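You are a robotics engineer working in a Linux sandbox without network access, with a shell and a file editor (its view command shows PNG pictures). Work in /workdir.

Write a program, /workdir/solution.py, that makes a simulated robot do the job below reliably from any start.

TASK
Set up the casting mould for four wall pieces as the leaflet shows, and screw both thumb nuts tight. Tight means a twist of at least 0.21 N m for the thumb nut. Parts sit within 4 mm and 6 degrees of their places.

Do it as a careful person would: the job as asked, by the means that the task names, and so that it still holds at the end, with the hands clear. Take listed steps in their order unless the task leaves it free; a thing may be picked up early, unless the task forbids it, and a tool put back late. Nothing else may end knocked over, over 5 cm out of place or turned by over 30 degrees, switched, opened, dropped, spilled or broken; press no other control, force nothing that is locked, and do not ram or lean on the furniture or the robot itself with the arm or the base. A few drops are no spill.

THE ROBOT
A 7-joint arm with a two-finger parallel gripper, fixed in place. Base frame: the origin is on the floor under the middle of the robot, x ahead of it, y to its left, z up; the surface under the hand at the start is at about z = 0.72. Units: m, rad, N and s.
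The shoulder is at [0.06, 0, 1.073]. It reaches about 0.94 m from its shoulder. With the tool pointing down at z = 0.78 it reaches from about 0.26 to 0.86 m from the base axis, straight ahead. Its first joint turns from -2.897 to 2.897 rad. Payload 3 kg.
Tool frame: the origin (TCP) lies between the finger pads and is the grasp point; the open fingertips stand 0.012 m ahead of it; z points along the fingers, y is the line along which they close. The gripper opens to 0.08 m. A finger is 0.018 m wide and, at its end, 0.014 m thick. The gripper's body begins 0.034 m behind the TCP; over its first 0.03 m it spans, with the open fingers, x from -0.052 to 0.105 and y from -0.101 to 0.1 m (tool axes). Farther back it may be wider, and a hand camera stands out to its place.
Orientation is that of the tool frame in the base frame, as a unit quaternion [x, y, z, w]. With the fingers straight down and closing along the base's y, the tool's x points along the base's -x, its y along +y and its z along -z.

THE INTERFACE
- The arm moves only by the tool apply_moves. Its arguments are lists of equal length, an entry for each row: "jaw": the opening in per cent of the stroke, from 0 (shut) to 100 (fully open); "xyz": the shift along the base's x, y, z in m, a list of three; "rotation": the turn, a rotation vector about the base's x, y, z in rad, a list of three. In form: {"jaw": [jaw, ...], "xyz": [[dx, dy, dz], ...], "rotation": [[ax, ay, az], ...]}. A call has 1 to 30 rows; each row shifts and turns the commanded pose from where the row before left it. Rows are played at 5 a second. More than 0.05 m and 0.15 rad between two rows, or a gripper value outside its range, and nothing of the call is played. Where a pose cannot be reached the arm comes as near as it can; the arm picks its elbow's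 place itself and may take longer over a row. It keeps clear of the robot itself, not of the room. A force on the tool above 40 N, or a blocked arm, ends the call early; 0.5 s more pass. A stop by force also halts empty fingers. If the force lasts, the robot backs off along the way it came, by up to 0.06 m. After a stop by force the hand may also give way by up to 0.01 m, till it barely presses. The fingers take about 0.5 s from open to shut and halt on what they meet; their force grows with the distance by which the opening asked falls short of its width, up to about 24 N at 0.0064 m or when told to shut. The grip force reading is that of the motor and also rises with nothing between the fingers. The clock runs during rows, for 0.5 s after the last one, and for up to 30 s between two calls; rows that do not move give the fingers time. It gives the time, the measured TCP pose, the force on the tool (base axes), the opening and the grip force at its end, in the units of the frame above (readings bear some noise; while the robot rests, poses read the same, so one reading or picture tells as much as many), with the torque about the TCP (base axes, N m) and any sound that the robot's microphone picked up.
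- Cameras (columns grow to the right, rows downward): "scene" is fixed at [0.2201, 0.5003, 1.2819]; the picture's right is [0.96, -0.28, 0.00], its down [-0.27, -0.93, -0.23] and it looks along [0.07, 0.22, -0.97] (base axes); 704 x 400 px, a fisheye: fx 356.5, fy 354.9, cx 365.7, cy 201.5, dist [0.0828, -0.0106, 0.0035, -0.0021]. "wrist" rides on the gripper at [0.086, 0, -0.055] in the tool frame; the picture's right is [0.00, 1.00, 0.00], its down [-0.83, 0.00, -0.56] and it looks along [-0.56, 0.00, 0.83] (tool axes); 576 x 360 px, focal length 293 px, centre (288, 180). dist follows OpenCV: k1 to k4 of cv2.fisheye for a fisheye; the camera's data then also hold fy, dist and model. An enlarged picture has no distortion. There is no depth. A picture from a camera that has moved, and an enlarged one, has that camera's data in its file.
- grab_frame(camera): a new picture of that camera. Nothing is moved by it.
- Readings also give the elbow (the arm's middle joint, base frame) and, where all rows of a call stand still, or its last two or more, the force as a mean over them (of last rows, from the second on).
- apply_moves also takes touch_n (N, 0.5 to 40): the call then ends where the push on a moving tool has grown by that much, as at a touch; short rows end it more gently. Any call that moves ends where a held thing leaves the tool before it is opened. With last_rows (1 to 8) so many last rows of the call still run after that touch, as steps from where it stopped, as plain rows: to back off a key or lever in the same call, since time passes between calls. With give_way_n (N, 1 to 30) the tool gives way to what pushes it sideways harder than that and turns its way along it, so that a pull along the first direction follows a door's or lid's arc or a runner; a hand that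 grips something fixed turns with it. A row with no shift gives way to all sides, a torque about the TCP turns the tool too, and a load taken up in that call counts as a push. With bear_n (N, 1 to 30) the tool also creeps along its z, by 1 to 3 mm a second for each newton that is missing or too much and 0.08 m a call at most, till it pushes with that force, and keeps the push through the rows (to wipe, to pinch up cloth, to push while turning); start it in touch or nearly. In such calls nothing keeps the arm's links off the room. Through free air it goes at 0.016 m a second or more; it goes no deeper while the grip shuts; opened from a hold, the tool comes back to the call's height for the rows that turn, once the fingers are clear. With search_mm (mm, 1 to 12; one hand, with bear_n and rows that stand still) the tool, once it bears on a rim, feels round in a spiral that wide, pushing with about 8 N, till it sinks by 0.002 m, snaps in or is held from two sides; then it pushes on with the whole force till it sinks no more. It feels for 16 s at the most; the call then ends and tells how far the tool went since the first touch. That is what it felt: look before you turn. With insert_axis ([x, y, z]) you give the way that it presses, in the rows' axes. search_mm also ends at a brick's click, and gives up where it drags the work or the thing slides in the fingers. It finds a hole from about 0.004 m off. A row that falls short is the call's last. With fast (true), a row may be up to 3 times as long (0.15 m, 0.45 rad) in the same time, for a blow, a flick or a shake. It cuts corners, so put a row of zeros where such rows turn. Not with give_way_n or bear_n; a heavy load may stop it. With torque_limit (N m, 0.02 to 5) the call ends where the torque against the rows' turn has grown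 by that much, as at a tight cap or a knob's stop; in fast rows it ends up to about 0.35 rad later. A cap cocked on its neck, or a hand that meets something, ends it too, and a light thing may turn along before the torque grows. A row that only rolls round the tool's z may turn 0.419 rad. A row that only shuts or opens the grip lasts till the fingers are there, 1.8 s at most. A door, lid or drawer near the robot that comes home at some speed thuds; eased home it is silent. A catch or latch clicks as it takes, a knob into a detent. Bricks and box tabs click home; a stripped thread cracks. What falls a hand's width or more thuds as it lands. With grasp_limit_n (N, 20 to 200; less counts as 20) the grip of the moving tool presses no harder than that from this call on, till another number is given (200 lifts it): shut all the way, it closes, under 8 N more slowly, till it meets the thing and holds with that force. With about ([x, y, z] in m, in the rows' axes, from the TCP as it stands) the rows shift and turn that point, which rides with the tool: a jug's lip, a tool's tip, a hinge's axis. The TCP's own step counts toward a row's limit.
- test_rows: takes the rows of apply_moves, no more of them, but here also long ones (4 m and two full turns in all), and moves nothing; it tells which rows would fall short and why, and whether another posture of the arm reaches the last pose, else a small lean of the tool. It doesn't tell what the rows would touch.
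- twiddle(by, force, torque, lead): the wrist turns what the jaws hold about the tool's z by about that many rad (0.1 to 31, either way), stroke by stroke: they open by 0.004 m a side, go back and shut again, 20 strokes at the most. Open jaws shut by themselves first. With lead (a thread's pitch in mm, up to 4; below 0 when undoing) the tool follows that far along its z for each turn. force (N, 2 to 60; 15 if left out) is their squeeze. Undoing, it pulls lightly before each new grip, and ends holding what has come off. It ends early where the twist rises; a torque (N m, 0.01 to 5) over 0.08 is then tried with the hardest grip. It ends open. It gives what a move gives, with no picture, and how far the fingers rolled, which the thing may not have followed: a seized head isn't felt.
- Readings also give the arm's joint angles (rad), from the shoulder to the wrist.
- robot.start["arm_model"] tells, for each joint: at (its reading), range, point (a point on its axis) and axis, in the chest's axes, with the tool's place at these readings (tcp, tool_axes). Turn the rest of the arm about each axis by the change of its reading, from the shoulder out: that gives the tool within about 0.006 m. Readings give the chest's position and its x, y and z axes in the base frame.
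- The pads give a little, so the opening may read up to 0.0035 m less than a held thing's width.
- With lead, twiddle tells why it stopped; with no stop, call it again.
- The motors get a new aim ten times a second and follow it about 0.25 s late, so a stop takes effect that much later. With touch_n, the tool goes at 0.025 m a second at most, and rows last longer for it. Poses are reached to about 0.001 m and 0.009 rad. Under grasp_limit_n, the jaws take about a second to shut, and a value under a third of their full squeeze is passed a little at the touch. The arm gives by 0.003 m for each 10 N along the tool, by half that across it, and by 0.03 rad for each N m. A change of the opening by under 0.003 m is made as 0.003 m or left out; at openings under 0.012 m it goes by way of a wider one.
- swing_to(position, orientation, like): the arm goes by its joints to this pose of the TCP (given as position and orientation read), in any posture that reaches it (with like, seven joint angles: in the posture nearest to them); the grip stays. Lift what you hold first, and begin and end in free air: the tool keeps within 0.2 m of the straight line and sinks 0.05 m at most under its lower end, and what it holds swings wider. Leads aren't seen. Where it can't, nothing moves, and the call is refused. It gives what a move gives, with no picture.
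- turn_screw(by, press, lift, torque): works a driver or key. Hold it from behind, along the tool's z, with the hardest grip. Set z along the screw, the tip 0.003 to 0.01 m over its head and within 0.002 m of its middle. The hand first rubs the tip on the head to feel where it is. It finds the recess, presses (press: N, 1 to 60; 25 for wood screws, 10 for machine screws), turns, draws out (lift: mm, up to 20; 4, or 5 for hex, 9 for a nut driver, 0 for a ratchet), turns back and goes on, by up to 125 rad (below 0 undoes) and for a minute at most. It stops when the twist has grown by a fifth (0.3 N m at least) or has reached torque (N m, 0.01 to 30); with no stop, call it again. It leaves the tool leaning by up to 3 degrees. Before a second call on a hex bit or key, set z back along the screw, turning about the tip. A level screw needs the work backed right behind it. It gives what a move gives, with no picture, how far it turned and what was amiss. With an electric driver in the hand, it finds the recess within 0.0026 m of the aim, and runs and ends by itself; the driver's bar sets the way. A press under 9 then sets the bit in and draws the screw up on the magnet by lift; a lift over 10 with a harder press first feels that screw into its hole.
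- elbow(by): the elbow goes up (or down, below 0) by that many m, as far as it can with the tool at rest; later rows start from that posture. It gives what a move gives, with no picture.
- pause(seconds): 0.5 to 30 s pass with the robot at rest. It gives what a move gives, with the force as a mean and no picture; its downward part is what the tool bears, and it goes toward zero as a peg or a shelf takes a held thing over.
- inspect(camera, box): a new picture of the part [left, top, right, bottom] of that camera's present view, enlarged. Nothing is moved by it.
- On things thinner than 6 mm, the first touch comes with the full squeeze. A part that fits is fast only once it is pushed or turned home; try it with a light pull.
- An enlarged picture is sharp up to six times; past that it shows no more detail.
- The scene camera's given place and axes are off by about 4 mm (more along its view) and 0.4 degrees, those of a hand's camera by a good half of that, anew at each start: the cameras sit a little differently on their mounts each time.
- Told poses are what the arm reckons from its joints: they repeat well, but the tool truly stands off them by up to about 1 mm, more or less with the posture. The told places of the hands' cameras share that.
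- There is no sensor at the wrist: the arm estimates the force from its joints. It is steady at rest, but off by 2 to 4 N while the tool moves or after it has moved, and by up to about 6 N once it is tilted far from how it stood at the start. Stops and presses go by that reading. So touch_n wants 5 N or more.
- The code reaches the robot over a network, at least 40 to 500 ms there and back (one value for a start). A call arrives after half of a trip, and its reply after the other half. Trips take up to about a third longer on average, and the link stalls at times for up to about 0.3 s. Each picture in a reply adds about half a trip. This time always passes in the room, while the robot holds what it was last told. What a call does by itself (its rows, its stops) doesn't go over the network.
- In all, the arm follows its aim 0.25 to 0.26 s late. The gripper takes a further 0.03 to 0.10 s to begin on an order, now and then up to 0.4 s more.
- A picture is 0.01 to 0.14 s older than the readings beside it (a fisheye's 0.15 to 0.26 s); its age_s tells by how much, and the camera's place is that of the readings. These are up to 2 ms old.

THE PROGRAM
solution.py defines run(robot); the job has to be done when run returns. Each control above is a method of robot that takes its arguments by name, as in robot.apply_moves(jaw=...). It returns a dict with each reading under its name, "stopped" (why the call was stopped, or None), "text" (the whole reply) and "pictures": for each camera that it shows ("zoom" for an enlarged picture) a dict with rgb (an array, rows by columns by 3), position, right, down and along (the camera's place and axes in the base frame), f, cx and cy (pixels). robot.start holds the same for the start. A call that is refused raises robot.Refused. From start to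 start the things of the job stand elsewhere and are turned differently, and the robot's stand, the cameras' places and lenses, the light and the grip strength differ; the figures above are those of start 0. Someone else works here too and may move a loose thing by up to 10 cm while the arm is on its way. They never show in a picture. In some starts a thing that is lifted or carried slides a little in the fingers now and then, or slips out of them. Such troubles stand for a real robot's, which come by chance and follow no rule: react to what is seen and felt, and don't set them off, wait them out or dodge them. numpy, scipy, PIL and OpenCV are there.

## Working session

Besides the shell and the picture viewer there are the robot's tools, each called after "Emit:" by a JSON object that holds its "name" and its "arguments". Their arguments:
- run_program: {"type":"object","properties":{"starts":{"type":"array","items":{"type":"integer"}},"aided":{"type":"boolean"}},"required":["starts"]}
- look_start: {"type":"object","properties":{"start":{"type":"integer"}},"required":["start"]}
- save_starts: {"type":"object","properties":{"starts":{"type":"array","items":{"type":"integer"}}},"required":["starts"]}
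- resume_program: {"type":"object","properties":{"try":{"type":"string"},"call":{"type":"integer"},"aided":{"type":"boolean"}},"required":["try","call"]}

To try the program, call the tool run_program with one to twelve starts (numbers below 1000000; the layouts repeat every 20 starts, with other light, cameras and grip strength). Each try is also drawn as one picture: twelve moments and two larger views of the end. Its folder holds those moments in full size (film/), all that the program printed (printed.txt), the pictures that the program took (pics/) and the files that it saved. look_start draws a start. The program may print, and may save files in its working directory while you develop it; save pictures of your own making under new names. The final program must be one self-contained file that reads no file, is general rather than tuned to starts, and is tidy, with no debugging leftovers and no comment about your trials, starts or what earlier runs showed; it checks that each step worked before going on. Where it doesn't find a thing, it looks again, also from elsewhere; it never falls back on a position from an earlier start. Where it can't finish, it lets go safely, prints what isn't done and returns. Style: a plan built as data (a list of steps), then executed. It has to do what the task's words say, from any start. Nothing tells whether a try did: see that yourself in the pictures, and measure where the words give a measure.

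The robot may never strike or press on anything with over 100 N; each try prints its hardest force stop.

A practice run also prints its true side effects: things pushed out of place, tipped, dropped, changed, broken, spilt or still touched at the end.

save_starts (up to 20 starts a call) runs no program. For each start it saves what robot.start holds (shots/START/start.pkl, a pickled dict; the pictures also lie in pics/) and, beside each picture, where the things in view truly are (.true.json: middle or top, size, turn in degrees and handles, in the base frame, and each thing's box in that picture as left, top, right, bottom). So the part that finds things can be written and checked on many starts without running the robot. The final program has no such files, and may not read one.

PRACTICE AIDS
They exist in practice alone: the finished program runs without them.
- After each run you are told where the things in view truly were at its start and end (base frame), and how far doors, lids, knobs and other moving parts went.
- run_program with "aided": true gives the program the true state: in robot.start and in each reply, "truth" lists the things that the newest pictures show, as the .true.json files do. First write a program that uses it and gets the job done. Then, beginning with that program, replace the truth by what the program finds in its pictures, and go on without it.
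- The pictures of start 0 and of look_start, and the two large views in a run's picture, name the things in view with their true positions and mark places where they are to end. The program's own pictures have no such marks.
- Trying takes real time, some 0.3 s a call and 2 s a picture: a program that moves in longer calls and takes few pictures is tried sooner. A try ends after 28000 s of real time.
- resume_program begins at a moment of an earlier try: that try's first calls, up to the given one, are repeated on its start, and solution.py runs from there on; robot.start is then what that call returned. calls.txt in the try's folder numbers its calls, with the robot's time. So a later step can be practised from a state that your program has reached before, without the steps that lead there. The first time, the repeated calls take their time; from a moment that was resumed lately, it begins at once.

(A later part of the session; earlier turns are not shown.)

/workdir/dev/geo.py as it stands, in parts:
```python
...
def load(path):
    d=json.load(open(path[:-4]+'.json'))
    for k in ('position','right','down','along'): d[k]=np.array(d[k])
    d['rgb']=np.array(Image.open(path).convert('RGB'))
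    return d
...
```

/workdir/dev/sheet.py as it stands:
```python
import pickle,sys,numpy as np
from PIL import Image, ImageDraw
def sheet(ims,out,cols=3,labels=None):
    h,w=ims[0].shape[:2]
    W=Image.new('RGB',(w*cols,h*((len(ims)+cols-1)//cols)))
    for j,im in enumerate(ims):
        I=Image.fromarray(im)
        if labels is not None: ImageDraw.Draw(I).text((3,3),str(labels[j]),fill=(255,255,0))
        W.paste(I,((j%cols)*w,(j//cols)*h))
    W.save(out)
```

View /workdir/pics/plates.png

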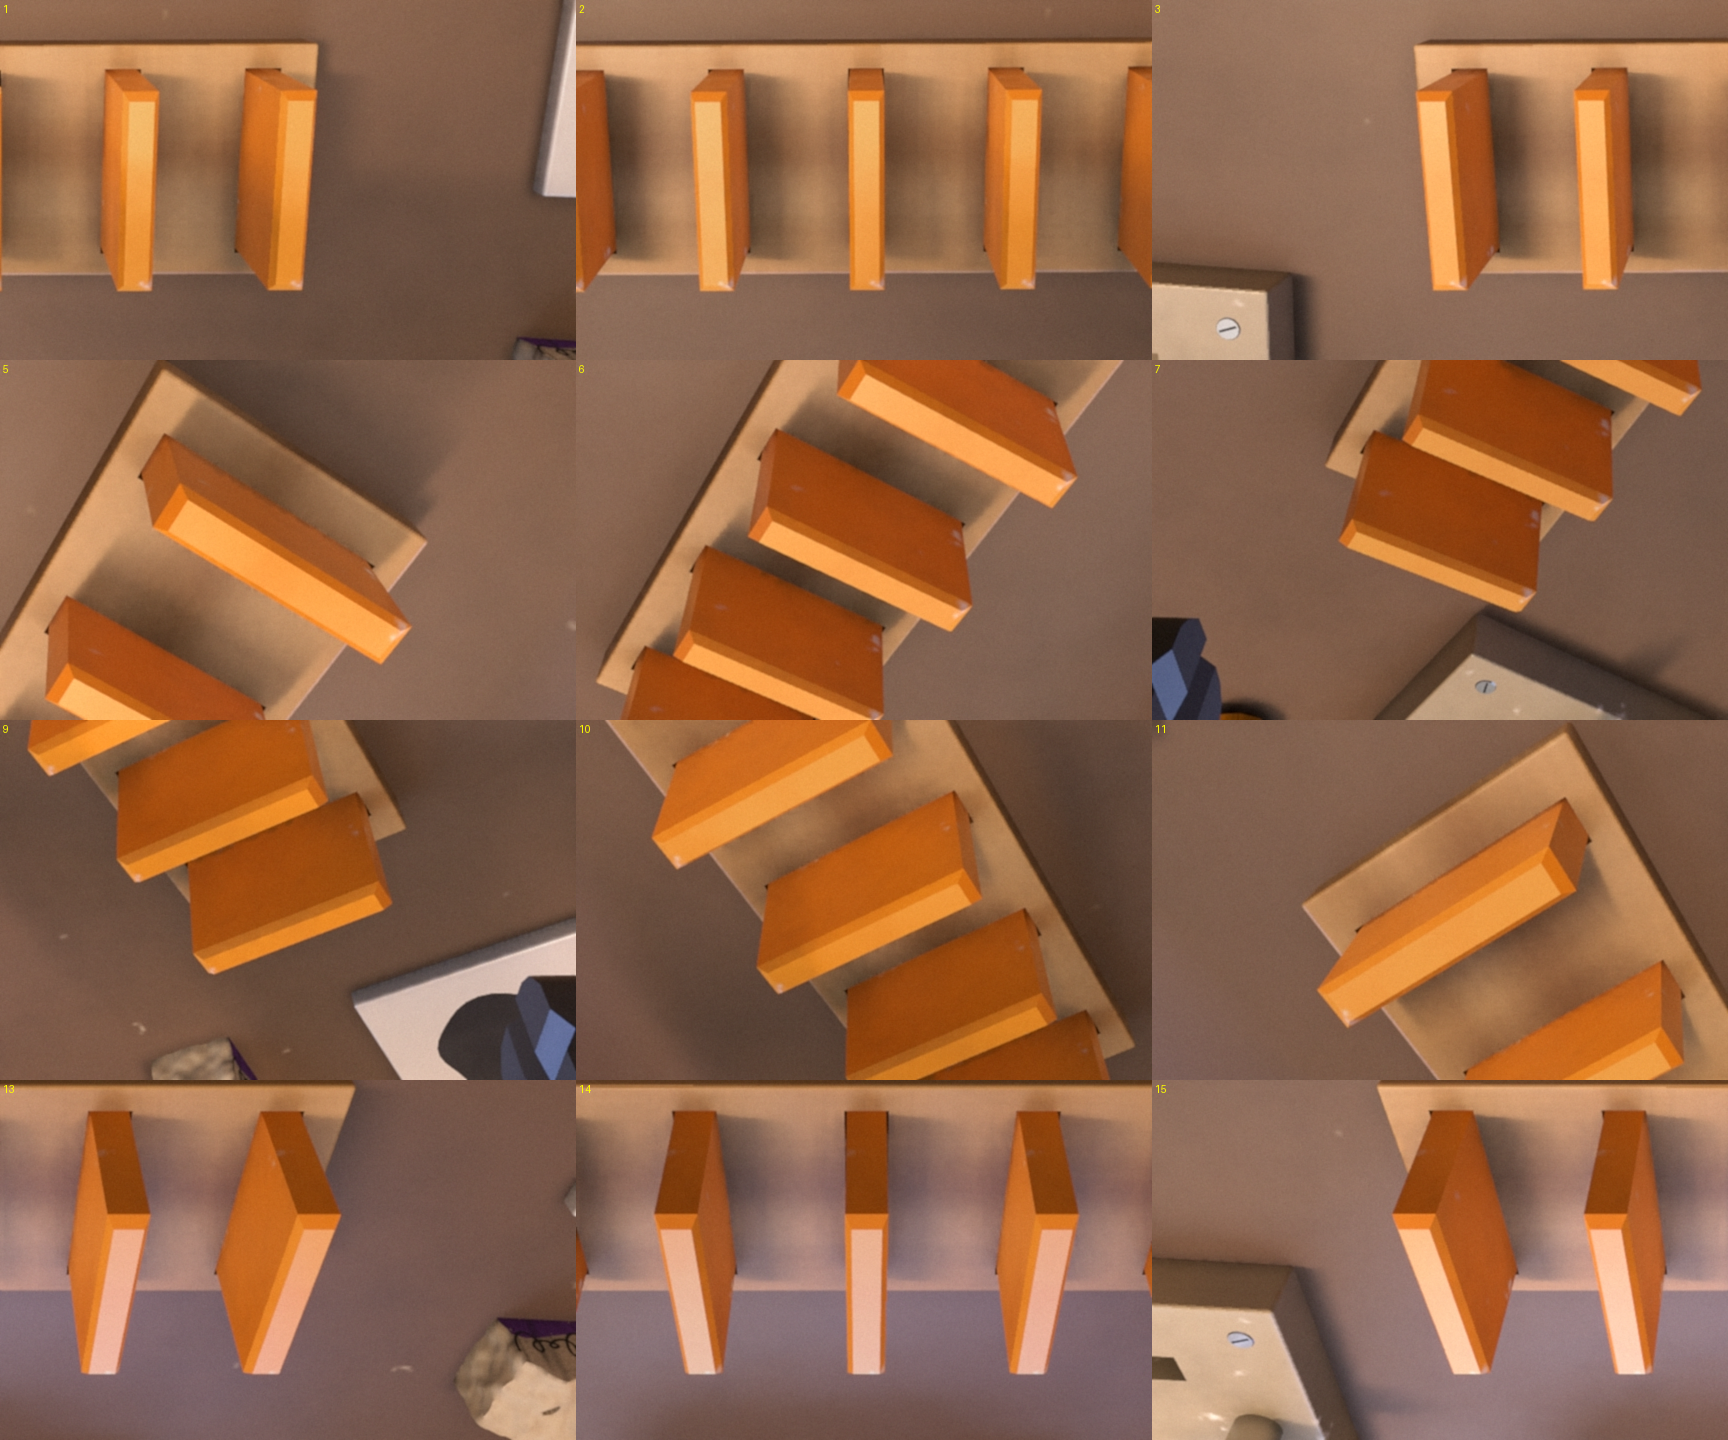

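View /workdir/pics/sides.png

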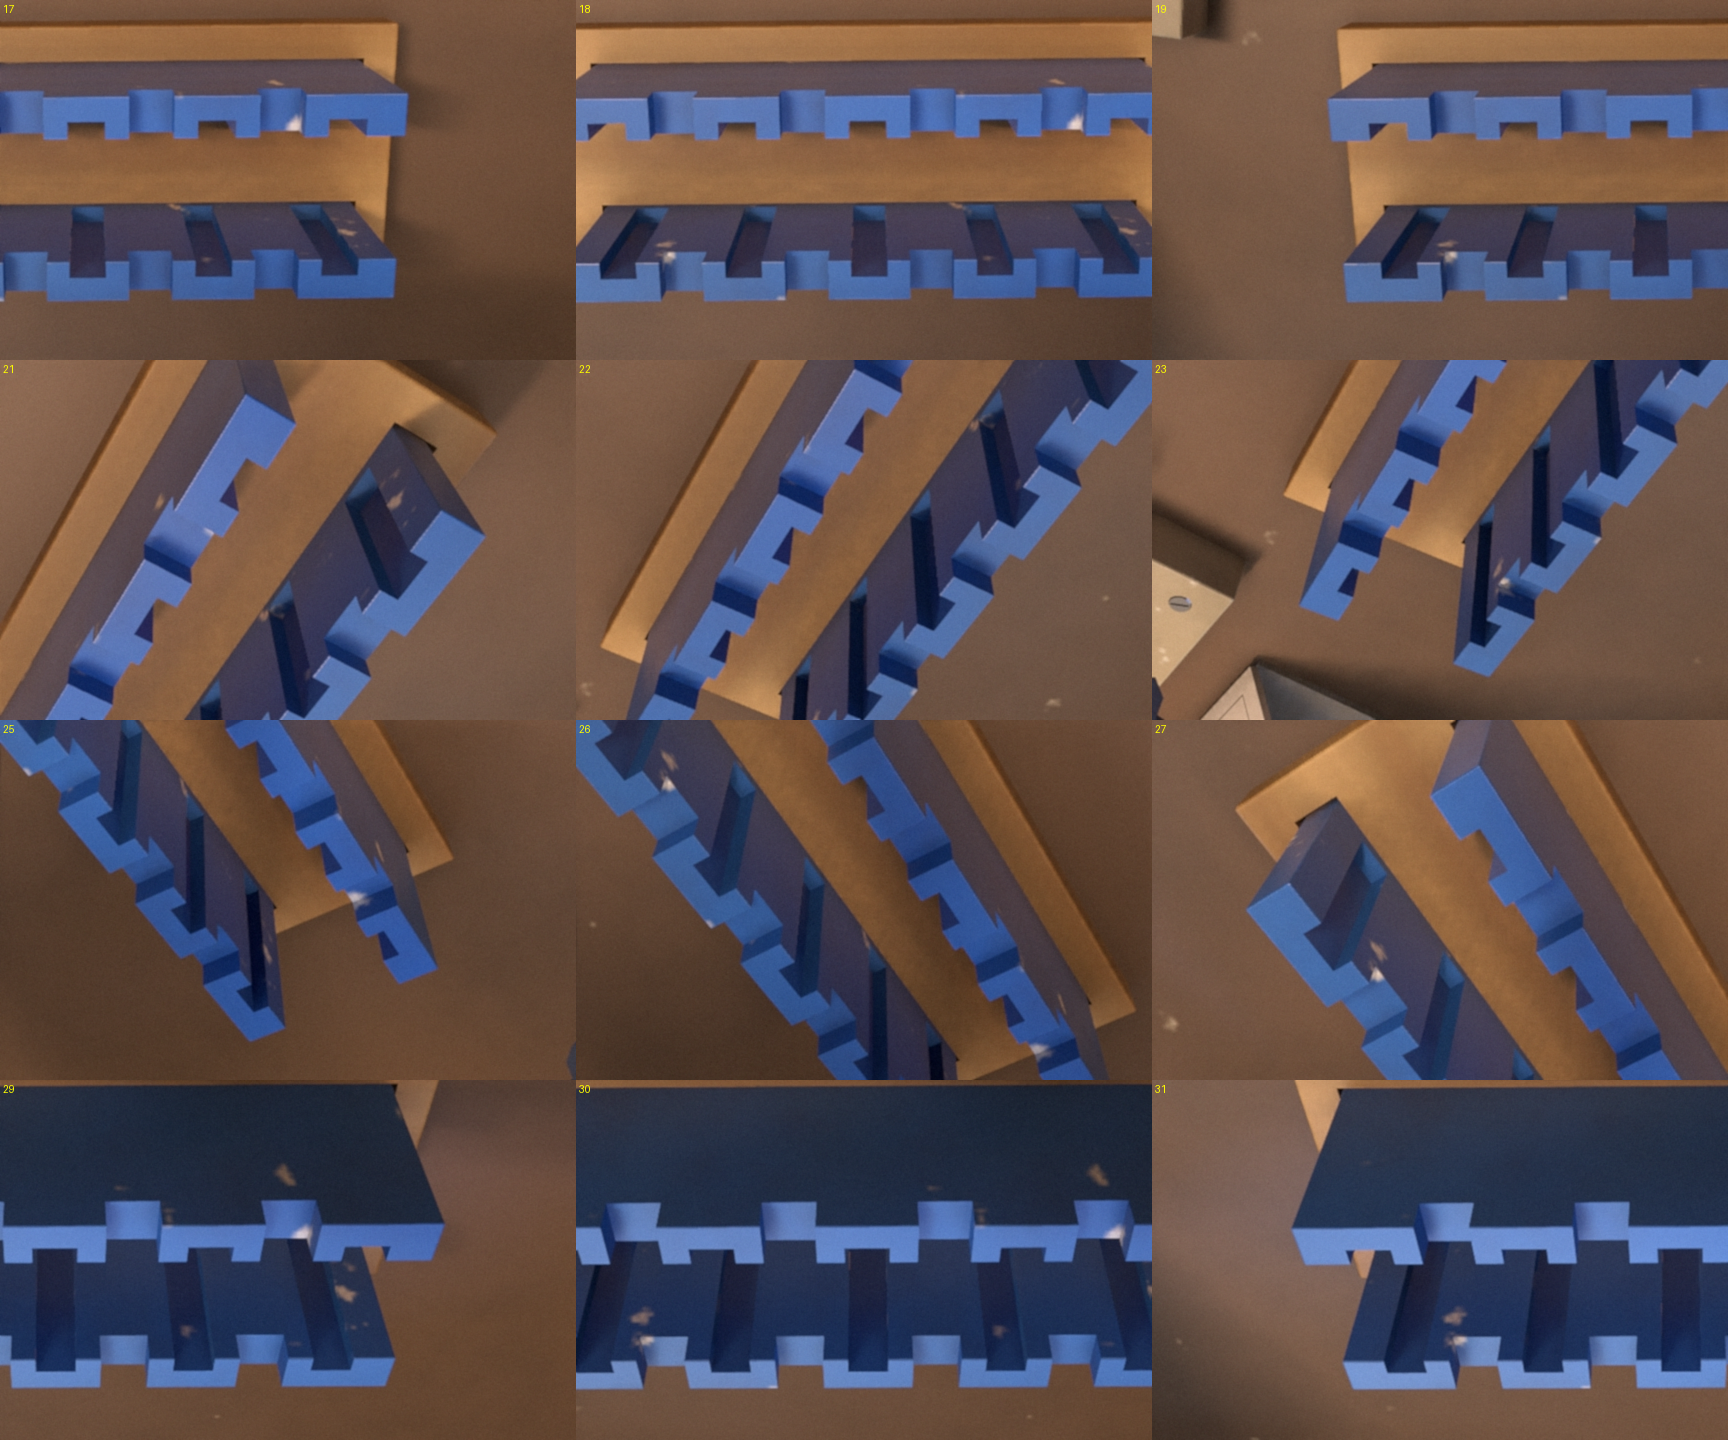

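View /workdir/pics/base.png

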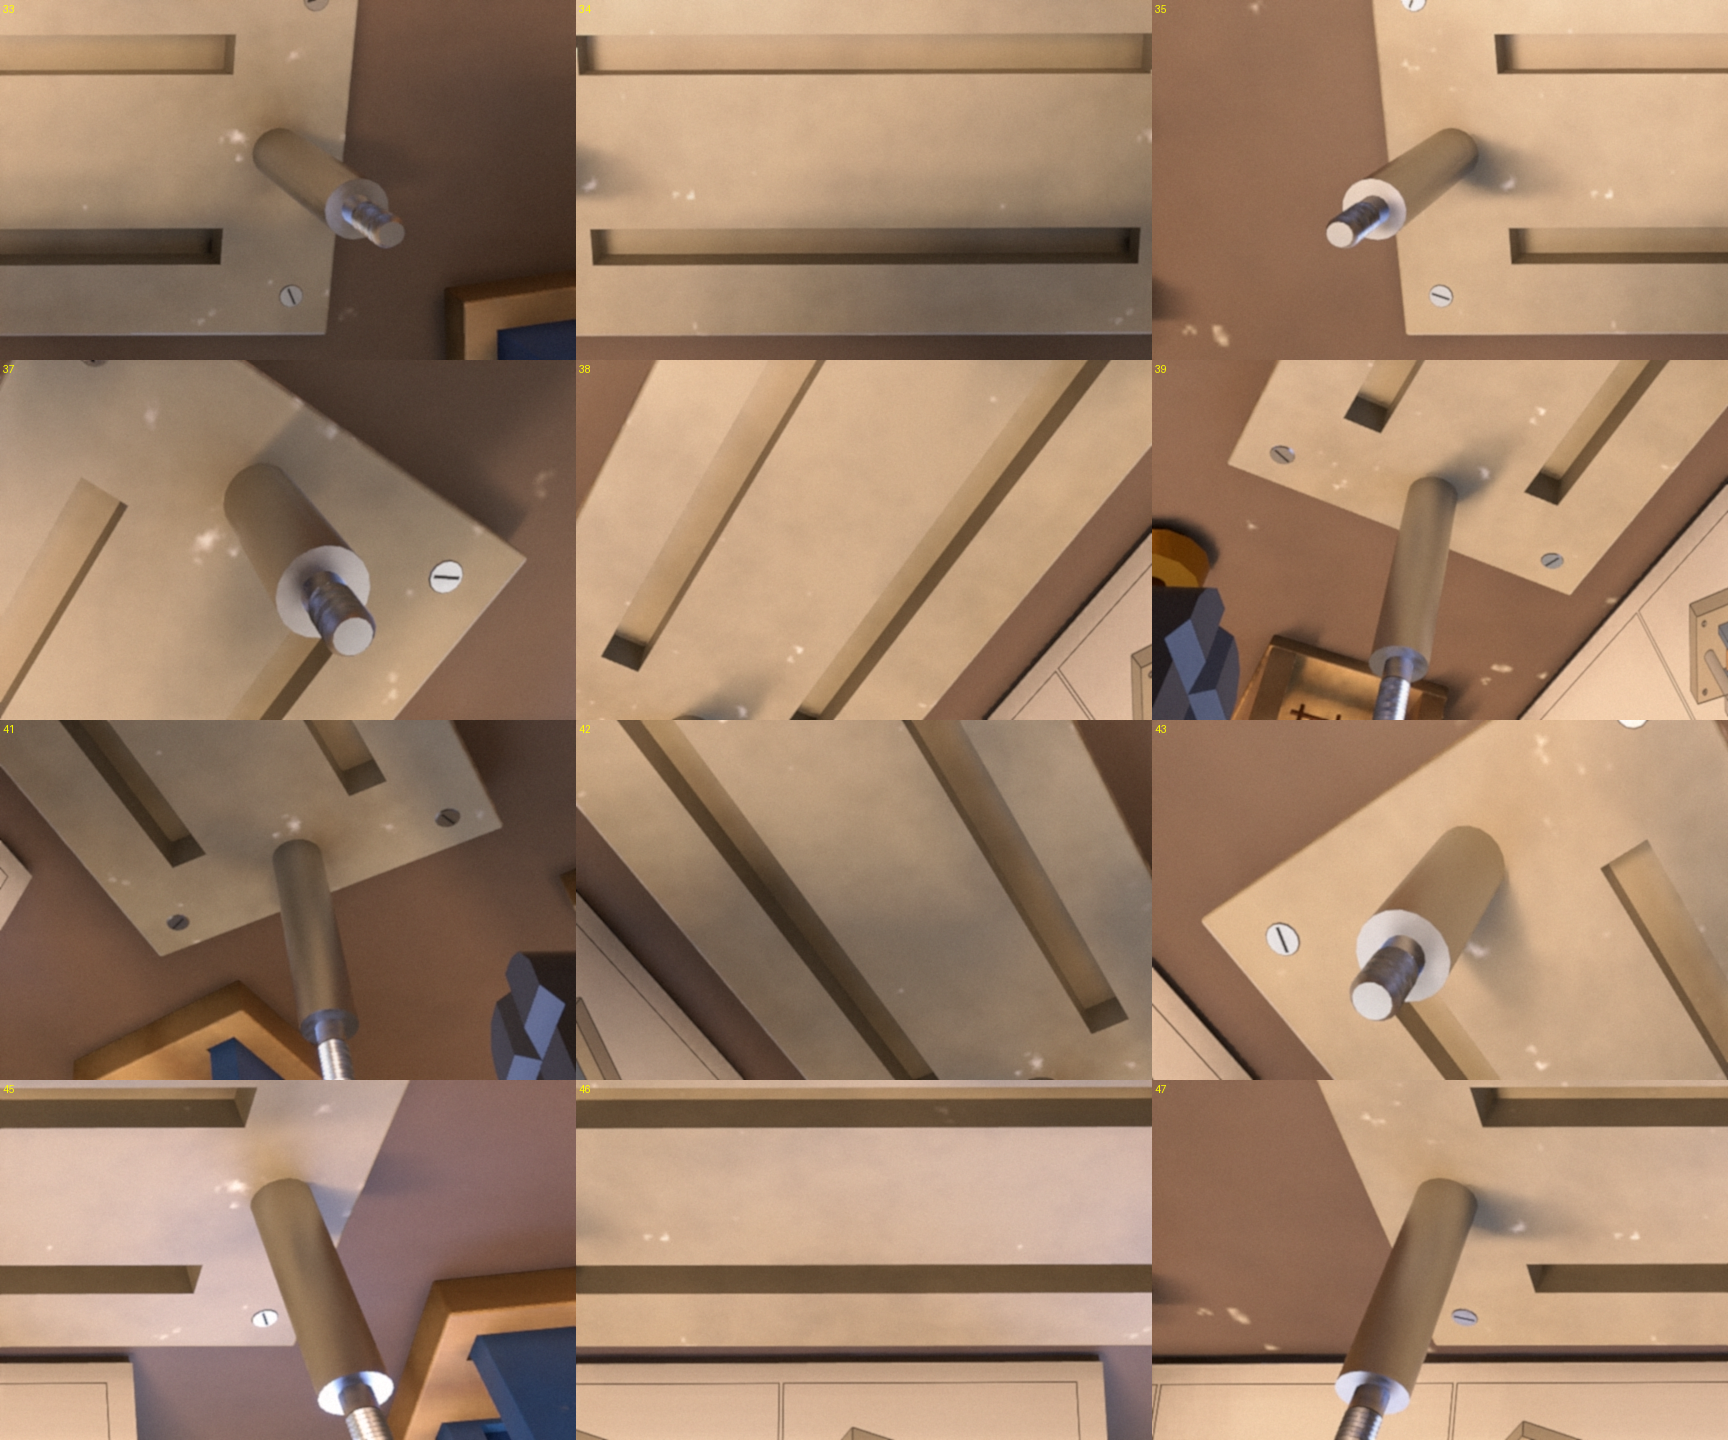

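View /workdir/pics/cages.png

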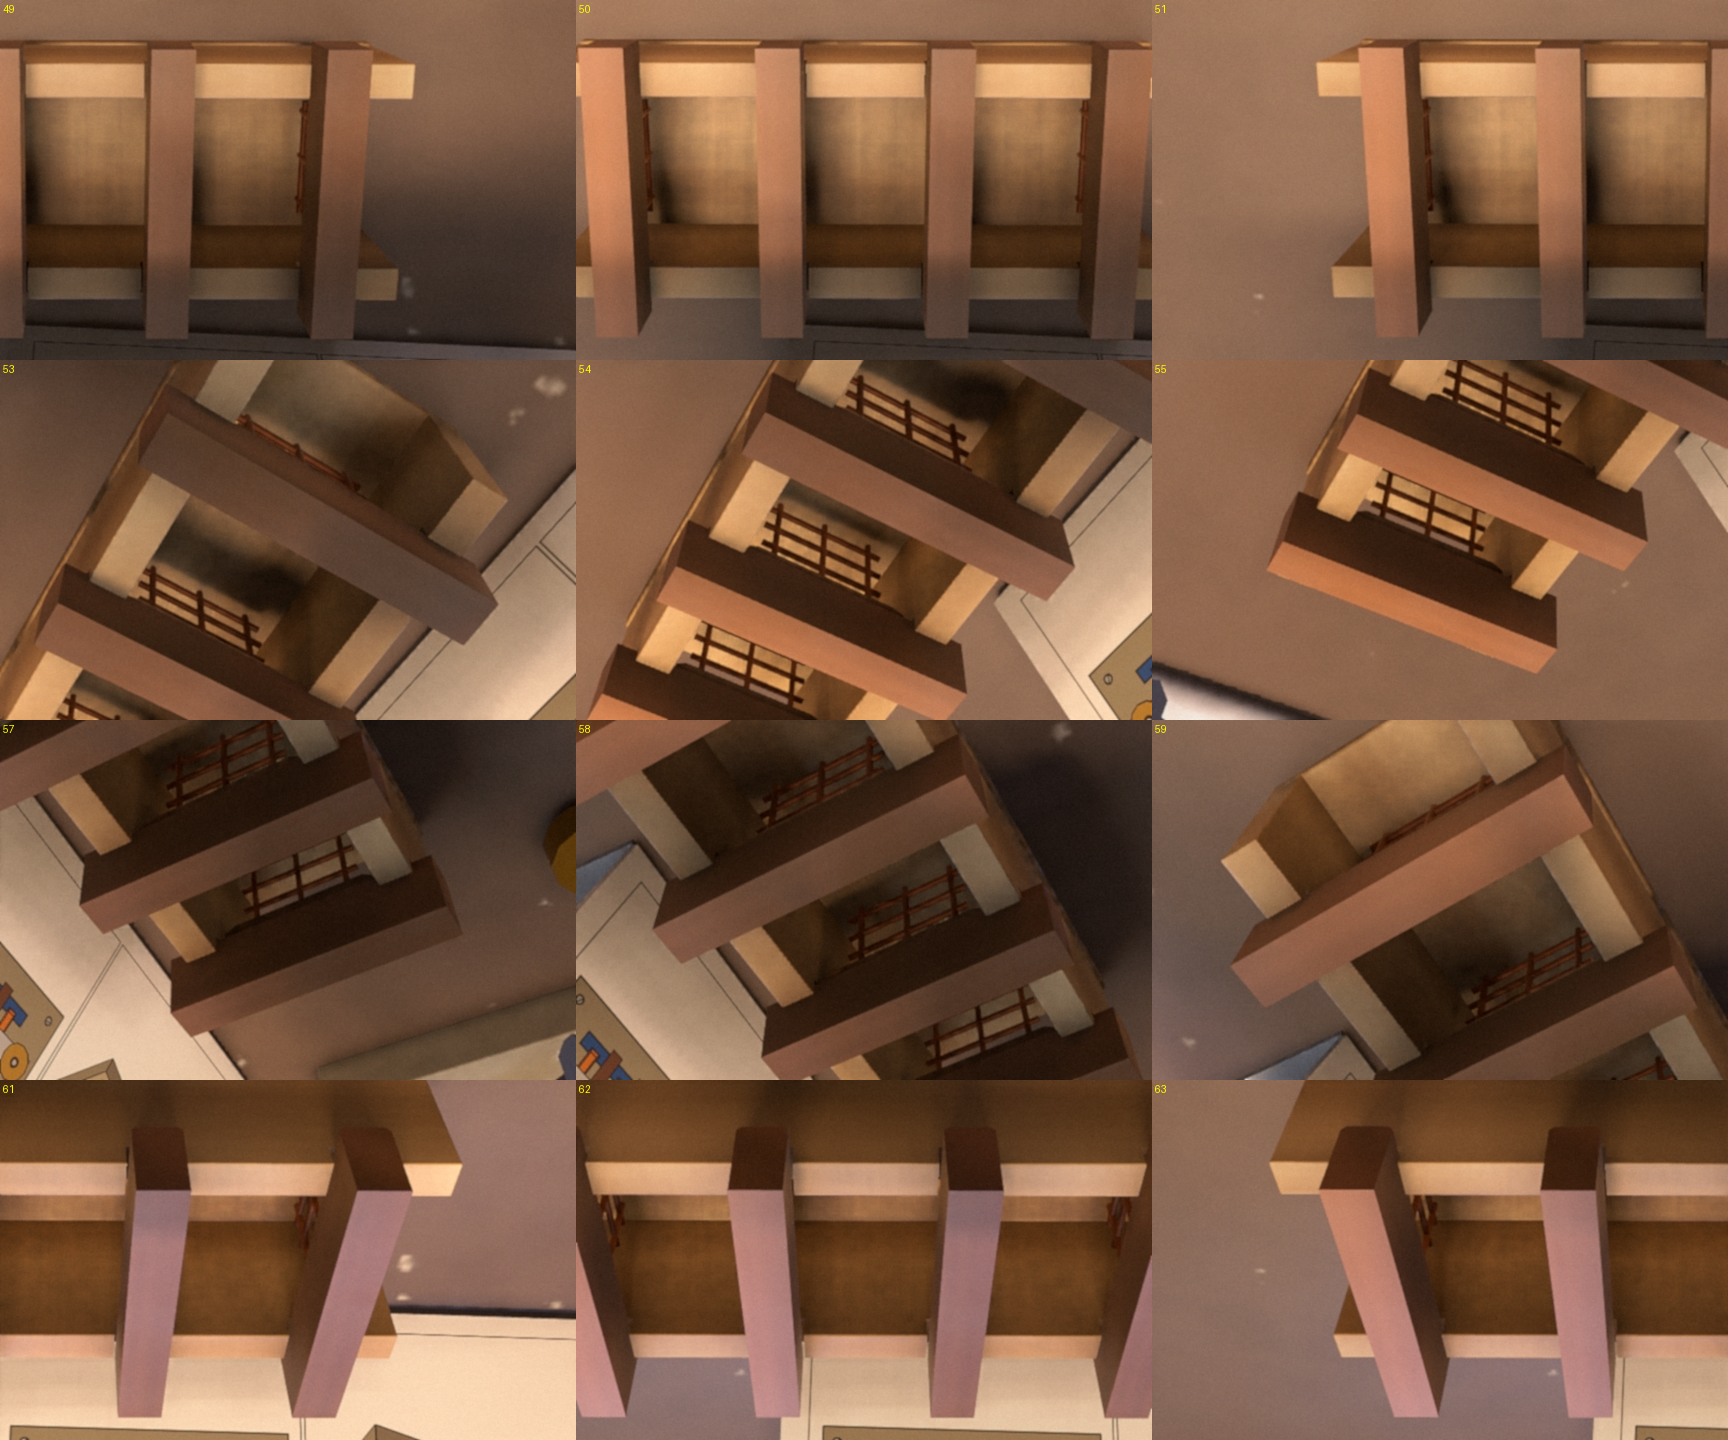

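```bash
cd /workdir; python3 -c "
import sys; sys.path.insert(0,'dev')
from sheet import *
L=pickle.load(open('runs/005_start0/log.pkl','rb'))
idx=[65,67,69,71,81,83,85,87,32]
sheet([L[i][1]['rgb'] for i in idx],f'pics/a.png',3,idx)
from scipy.spatial.transform import Rotation as Rot
for i in range(0,80,4):
    t,p,r,tr=L[i]
    R=Rot.from_quat(r['orientation']).as_matrix()
    print(np.round(R.T@(p['position']-r['position']),4),np.round(R.T@p['along'],4),np.round(R.T@p['right'],4),p['age_s'],L[i+1][1]['position']-p['position'],L[i+1][1]['along']-p['along'], L[i+1][1]['f'], L[i+1][1]['cx'])
import json
for i in range(20):
  for c in ['scene','wrist']:
    for t in json.load(open(f'shots/{i}/pics/000_{c}.true.json'))['things']:
        if t['name']=='leaflet' or 'base' in t['name']: print(i,t)
for l in L:
    for t in l[3] or []:
        if t['name']=='leaflet': print(t);break
" | uniq
```

```text
[ 0.0859  0.0001 -0.055 ] [-0.5639  0.0021  0.8259] [ 0.0011  1.     -0.0017] 0.052 [0. 0. 0.] [2.e-04 1.e-04 1.e-04] 1024.6 -18.6
[ 0.0856 -0.0006 -0.055 ] [-0.5604  0.0009  0.8283] [-1.0e-04  1.0e+00 -1.3e-03] 0.051 [ 0.e+00 -1.e-04  0.e+00] [-2.e-04  1.e-04 -1.e-04] 1023.8 68.6
[ 0.0855  0.0001 -0.0546] [-0.5632  0.001   0.8263] [ 6.0000e-04  1.0001e+00 -7.0000e-04] 0.051 [-0.0001  0.      0.    ] [3.e-04 1.e-04 0.e+00] 1024.0 134.7
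[ 0.0856 -0.0001 -0.0552] [-0.5618  0.002   0.8273] [ 7.0e-04  1.0e+00 -1.9e-03] 0.051 [0.0001 0.     0.    ] [-0.0003  0.     -0.0002] 1024.0 -58.8
[ 0.0859  0.0003 -0.0541] [-5.622e-01  6.000e-04  8.271e-01] [1.2e-03 1.0e+00 1.0e-04] 0.02 [-0.0002  0.      0.    ] [ 0.0004 -0.0005  0.    ] 1024.0 85.7
[ 0.0856 -0.0002 -0.0551] [-5.610e-01 -3.000e-04  8.279e-01] [-4.e-04  1.e+00  0.e+00] 0.044 [ 0.0001 -0.0001  0.    ] [-1.e-04  2.e-04 -1.e-04] 1023.8 152.3
[ 0.0858  0.0004 -0.055 ] [-0.5632  0.002   0.8263] [ 0.0011  0.9999 -0.0016] 0.03 [ 0.e+00  0.e+00 -1.e-04] [3.e-04 1.e-04 0.e+00] 1023.8 185.5
[ 0.0856 -0.0002 -0.055 ] [-0.5635  0.0009  0.8261] [-9.0000e-04  1.0001e+00 -1.7000e-03] 0.04 [1.e-04 0.e+00 0.e+00] [-3.e-04  1.e-04 -2.e-04] 1023.8 51.5
[ 0.0859 -0.0001 -0.0549] [-0.5614  0.0014  0.8276] [ 0.0012  1.     -0.001 ] 0.049 [-1.e-04  0.e+00  1.e-04] [ 4.e-04 -1.e-04  1.e-04] 1023.8 -52.4
[ 0.0858 -0.0005 -0.0547] [-0.5611  0.0018  0.8277] [ 4.0000e-04  1.0001e+00 -1.9000e-03] 0.036 [ 0.e+00 -1.e-04  0.e+00] [-1.e-04  2.e-04 -1.e-04] 1024.0 46.2
[ 0.0854  0.0003 -0.0549] [-5.625e-01  1.000e-04  8.269e-01] [-0.0011  1.     -0.001 ] 0.045 [-1.e-04  0.e+00  0.e+00] [0.0003 0.     0.    ] 1023.8 124.3
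[ 0.0855 -0.0002 -0.0552] [-0.5619  0.0014  0.8272] [-9.0e-04  1.0e+00 -2.2e-03] 0.022 [0.0001 0.     0.    ] [-3.e-04  1.e-04 -1.e-04] 1024.6 -104.3
[ 0.0859  0.0002 -0.0551] [-0.5614  0.0011  0.8275] [ 1.4e-03  1.0e+00 -2.0e-04] 0.035 [-1.e-04  1.e-04 -1.e-04] [ 0.0002 -0.0002  0.    ] 1023.8 81.9
[ 0.0858  0.     -0.055 ] [-5.620e-01  8.000e-04  8.271e-01] [ 1.e-04  1.e+00 -9.e-04] 0.044 [0.e+00 0.e+00 1.e-04] [0.     0.0003 0.    ] 1024.0 162.0
[ 0.0855  0.0001 -0.055 ] [-5.641e-01  3.000e-04  8.258e-01] [ 5.e-04  1.e+00 -1.e-04] 0.034 [-1.e-04  1.e-04  0.e+00] [0.0003 0.     0.    ] 1024.0 177.1
[ 0.0856  0.0001 -0.0551] [-0.561   0.0012  0.8279] [-1.0e-04  1.0e+00 -1.5e-03] 0.024 [ 0.     -0.0001  0.    ] [-4.e-04  1.e-04 -2.e-04] 1024.6 53.9
[ 0.0858 -0.0004 -0.0546] [-0.5629  0.0017  0.8266] [ 2.2000e-03  1.0001e+00 -6.0000e-04] 0.047 [1.e-04 0.e+00 0.e+00] [-0.0003  0.0001  0.    ] 1024.6 -52.5
[ 0.0856 -0.0001 -0.0552] [-0.5613 -0.      0.8276] [-5.e-04  1.e+00 -3.e-04] 0.04 [ 0.e+00 -1.e-04  0.e+00] [ 0.e+00  2.e-04 -1.e-04] 1024.6 44.1
[ 0.0859  0.0002 -0.0551] [-5.641e-01  5.000e-04  8.258e-01] [-3.e-04  1.e+00 -7.e-04] 0.053 [0.e+00 1.e-04 0.e+00] [ 2.e-04 -1.e-04  0.e+00] 1024.0 125.6
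[ 0.0859 -0.0003 -0.0548] [-0.5623  0.0017  0.8269] [ 5.0e-04  1.0e+00 -1.8e-03] 0.036 [0.e+00 0.e+00 1.e-04] [-2.e-04  1.e-04 -1.e-04] 1023.8 -105.9
12 {'name': 'leaflet', 'centre': [0.629, 0.531, 0.853], 'size': [0.42, 0.193, 0.265], 'yaw': -53.0, 'tilt': 0, 'foot_top_z': [0.72, 0.985], 'box': [659, 148, 806, 354]}
12 {'name': 'leaflet', 'centre': [0.629, 0.531, 0.853], 'size': [0.42, 0.193, 0.265], 'yaw': -53.0, 'tilt': 0, 'foot_top_z': [0.72, 0.985], 'box': [242, 120, 576, 360]}
13 {'name': 'leaflet', 'centre': [0.769, 0.015, 0.853], 'size': [0.42, 0.193, 0.265], 'yaw': -88.0, 'tilt': 0, 'foot_top_z': [0.72, 0.985], 'box': [67, 77, 216, 196]}
13 {'name': 'leaflet', 'centre': [0.769, 0.015, 0.853], 'size': [0.42, 0.193, 0.265], 'yaw': -88.0, 'tilt': 0, 'foot_top_z': [0.72, 0.985], 'box': [139, 176, 510, 360]}
14 {'name': 'leaflet', 'centre': [0.787, 0.013, 0.853], 'size': [0.42, 0.193, 0.265], 'yaw': -91.0, 'tilt': 0, 'foot_top_z': [0.72, 0.985], 'box': [448, 329, 644, 557]}
14 {'name': 'leaflet', 'centre': [0.787, 0.013, 0.853], 'size': [0.42, 0.193, 0.265], 'yaw': -91.0, 'tilt': 0, 'foot_top_z': [0.72, 0.985], 'box': [153, 202, 444, 360]}
16 {'name': 'leaflet', 'centre': [0.569, 0.672, 0.853], 'size': [0.42, 0.193, 0.265], 'yaw': -46.0, 'tilt': 0, 'foot_top_z': [0.72, 0.985], 'box': [78, 529, 394, 640]}
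16 {'name': 'leaflet', 'centre': [0.569, 0.672, 0.853], 'size': [0.42, 0.193, 0.265], 'yaw': -46.0, 'tilt': 0, 'foot_top_z': [0.72, 0.985], 'box': [280, 125, 576, 360]}
17 {'name': 'leaflet', 'centre': [0.606, -0.495, 0.853], 'size': [0.42, 0.193, 0.265], 'yaw': -140.0, 'tilt': 0, 'foot_top_z': [0.72, 0.985], 'box': [275, 257, 436, 479]}
17 {'name': 'leaflet', 'centre': [0.606, -0.495, 0.853], 'size': [0.42, 0.193, 0.265], 'yaw': -140.0, 'tilt': 0, 'foot_top_z': [0.72, 0.985], 'box': [0, 0, 274, 360]}
{'name': 'leaflet', 'centre': [0.632, 0.507, 0.853], 'size': [0.42, 0.193, 0.265], 'yaw': -45.0, 'tilt': 0, 'foot_top_z': [0.72, 0.985]}
```

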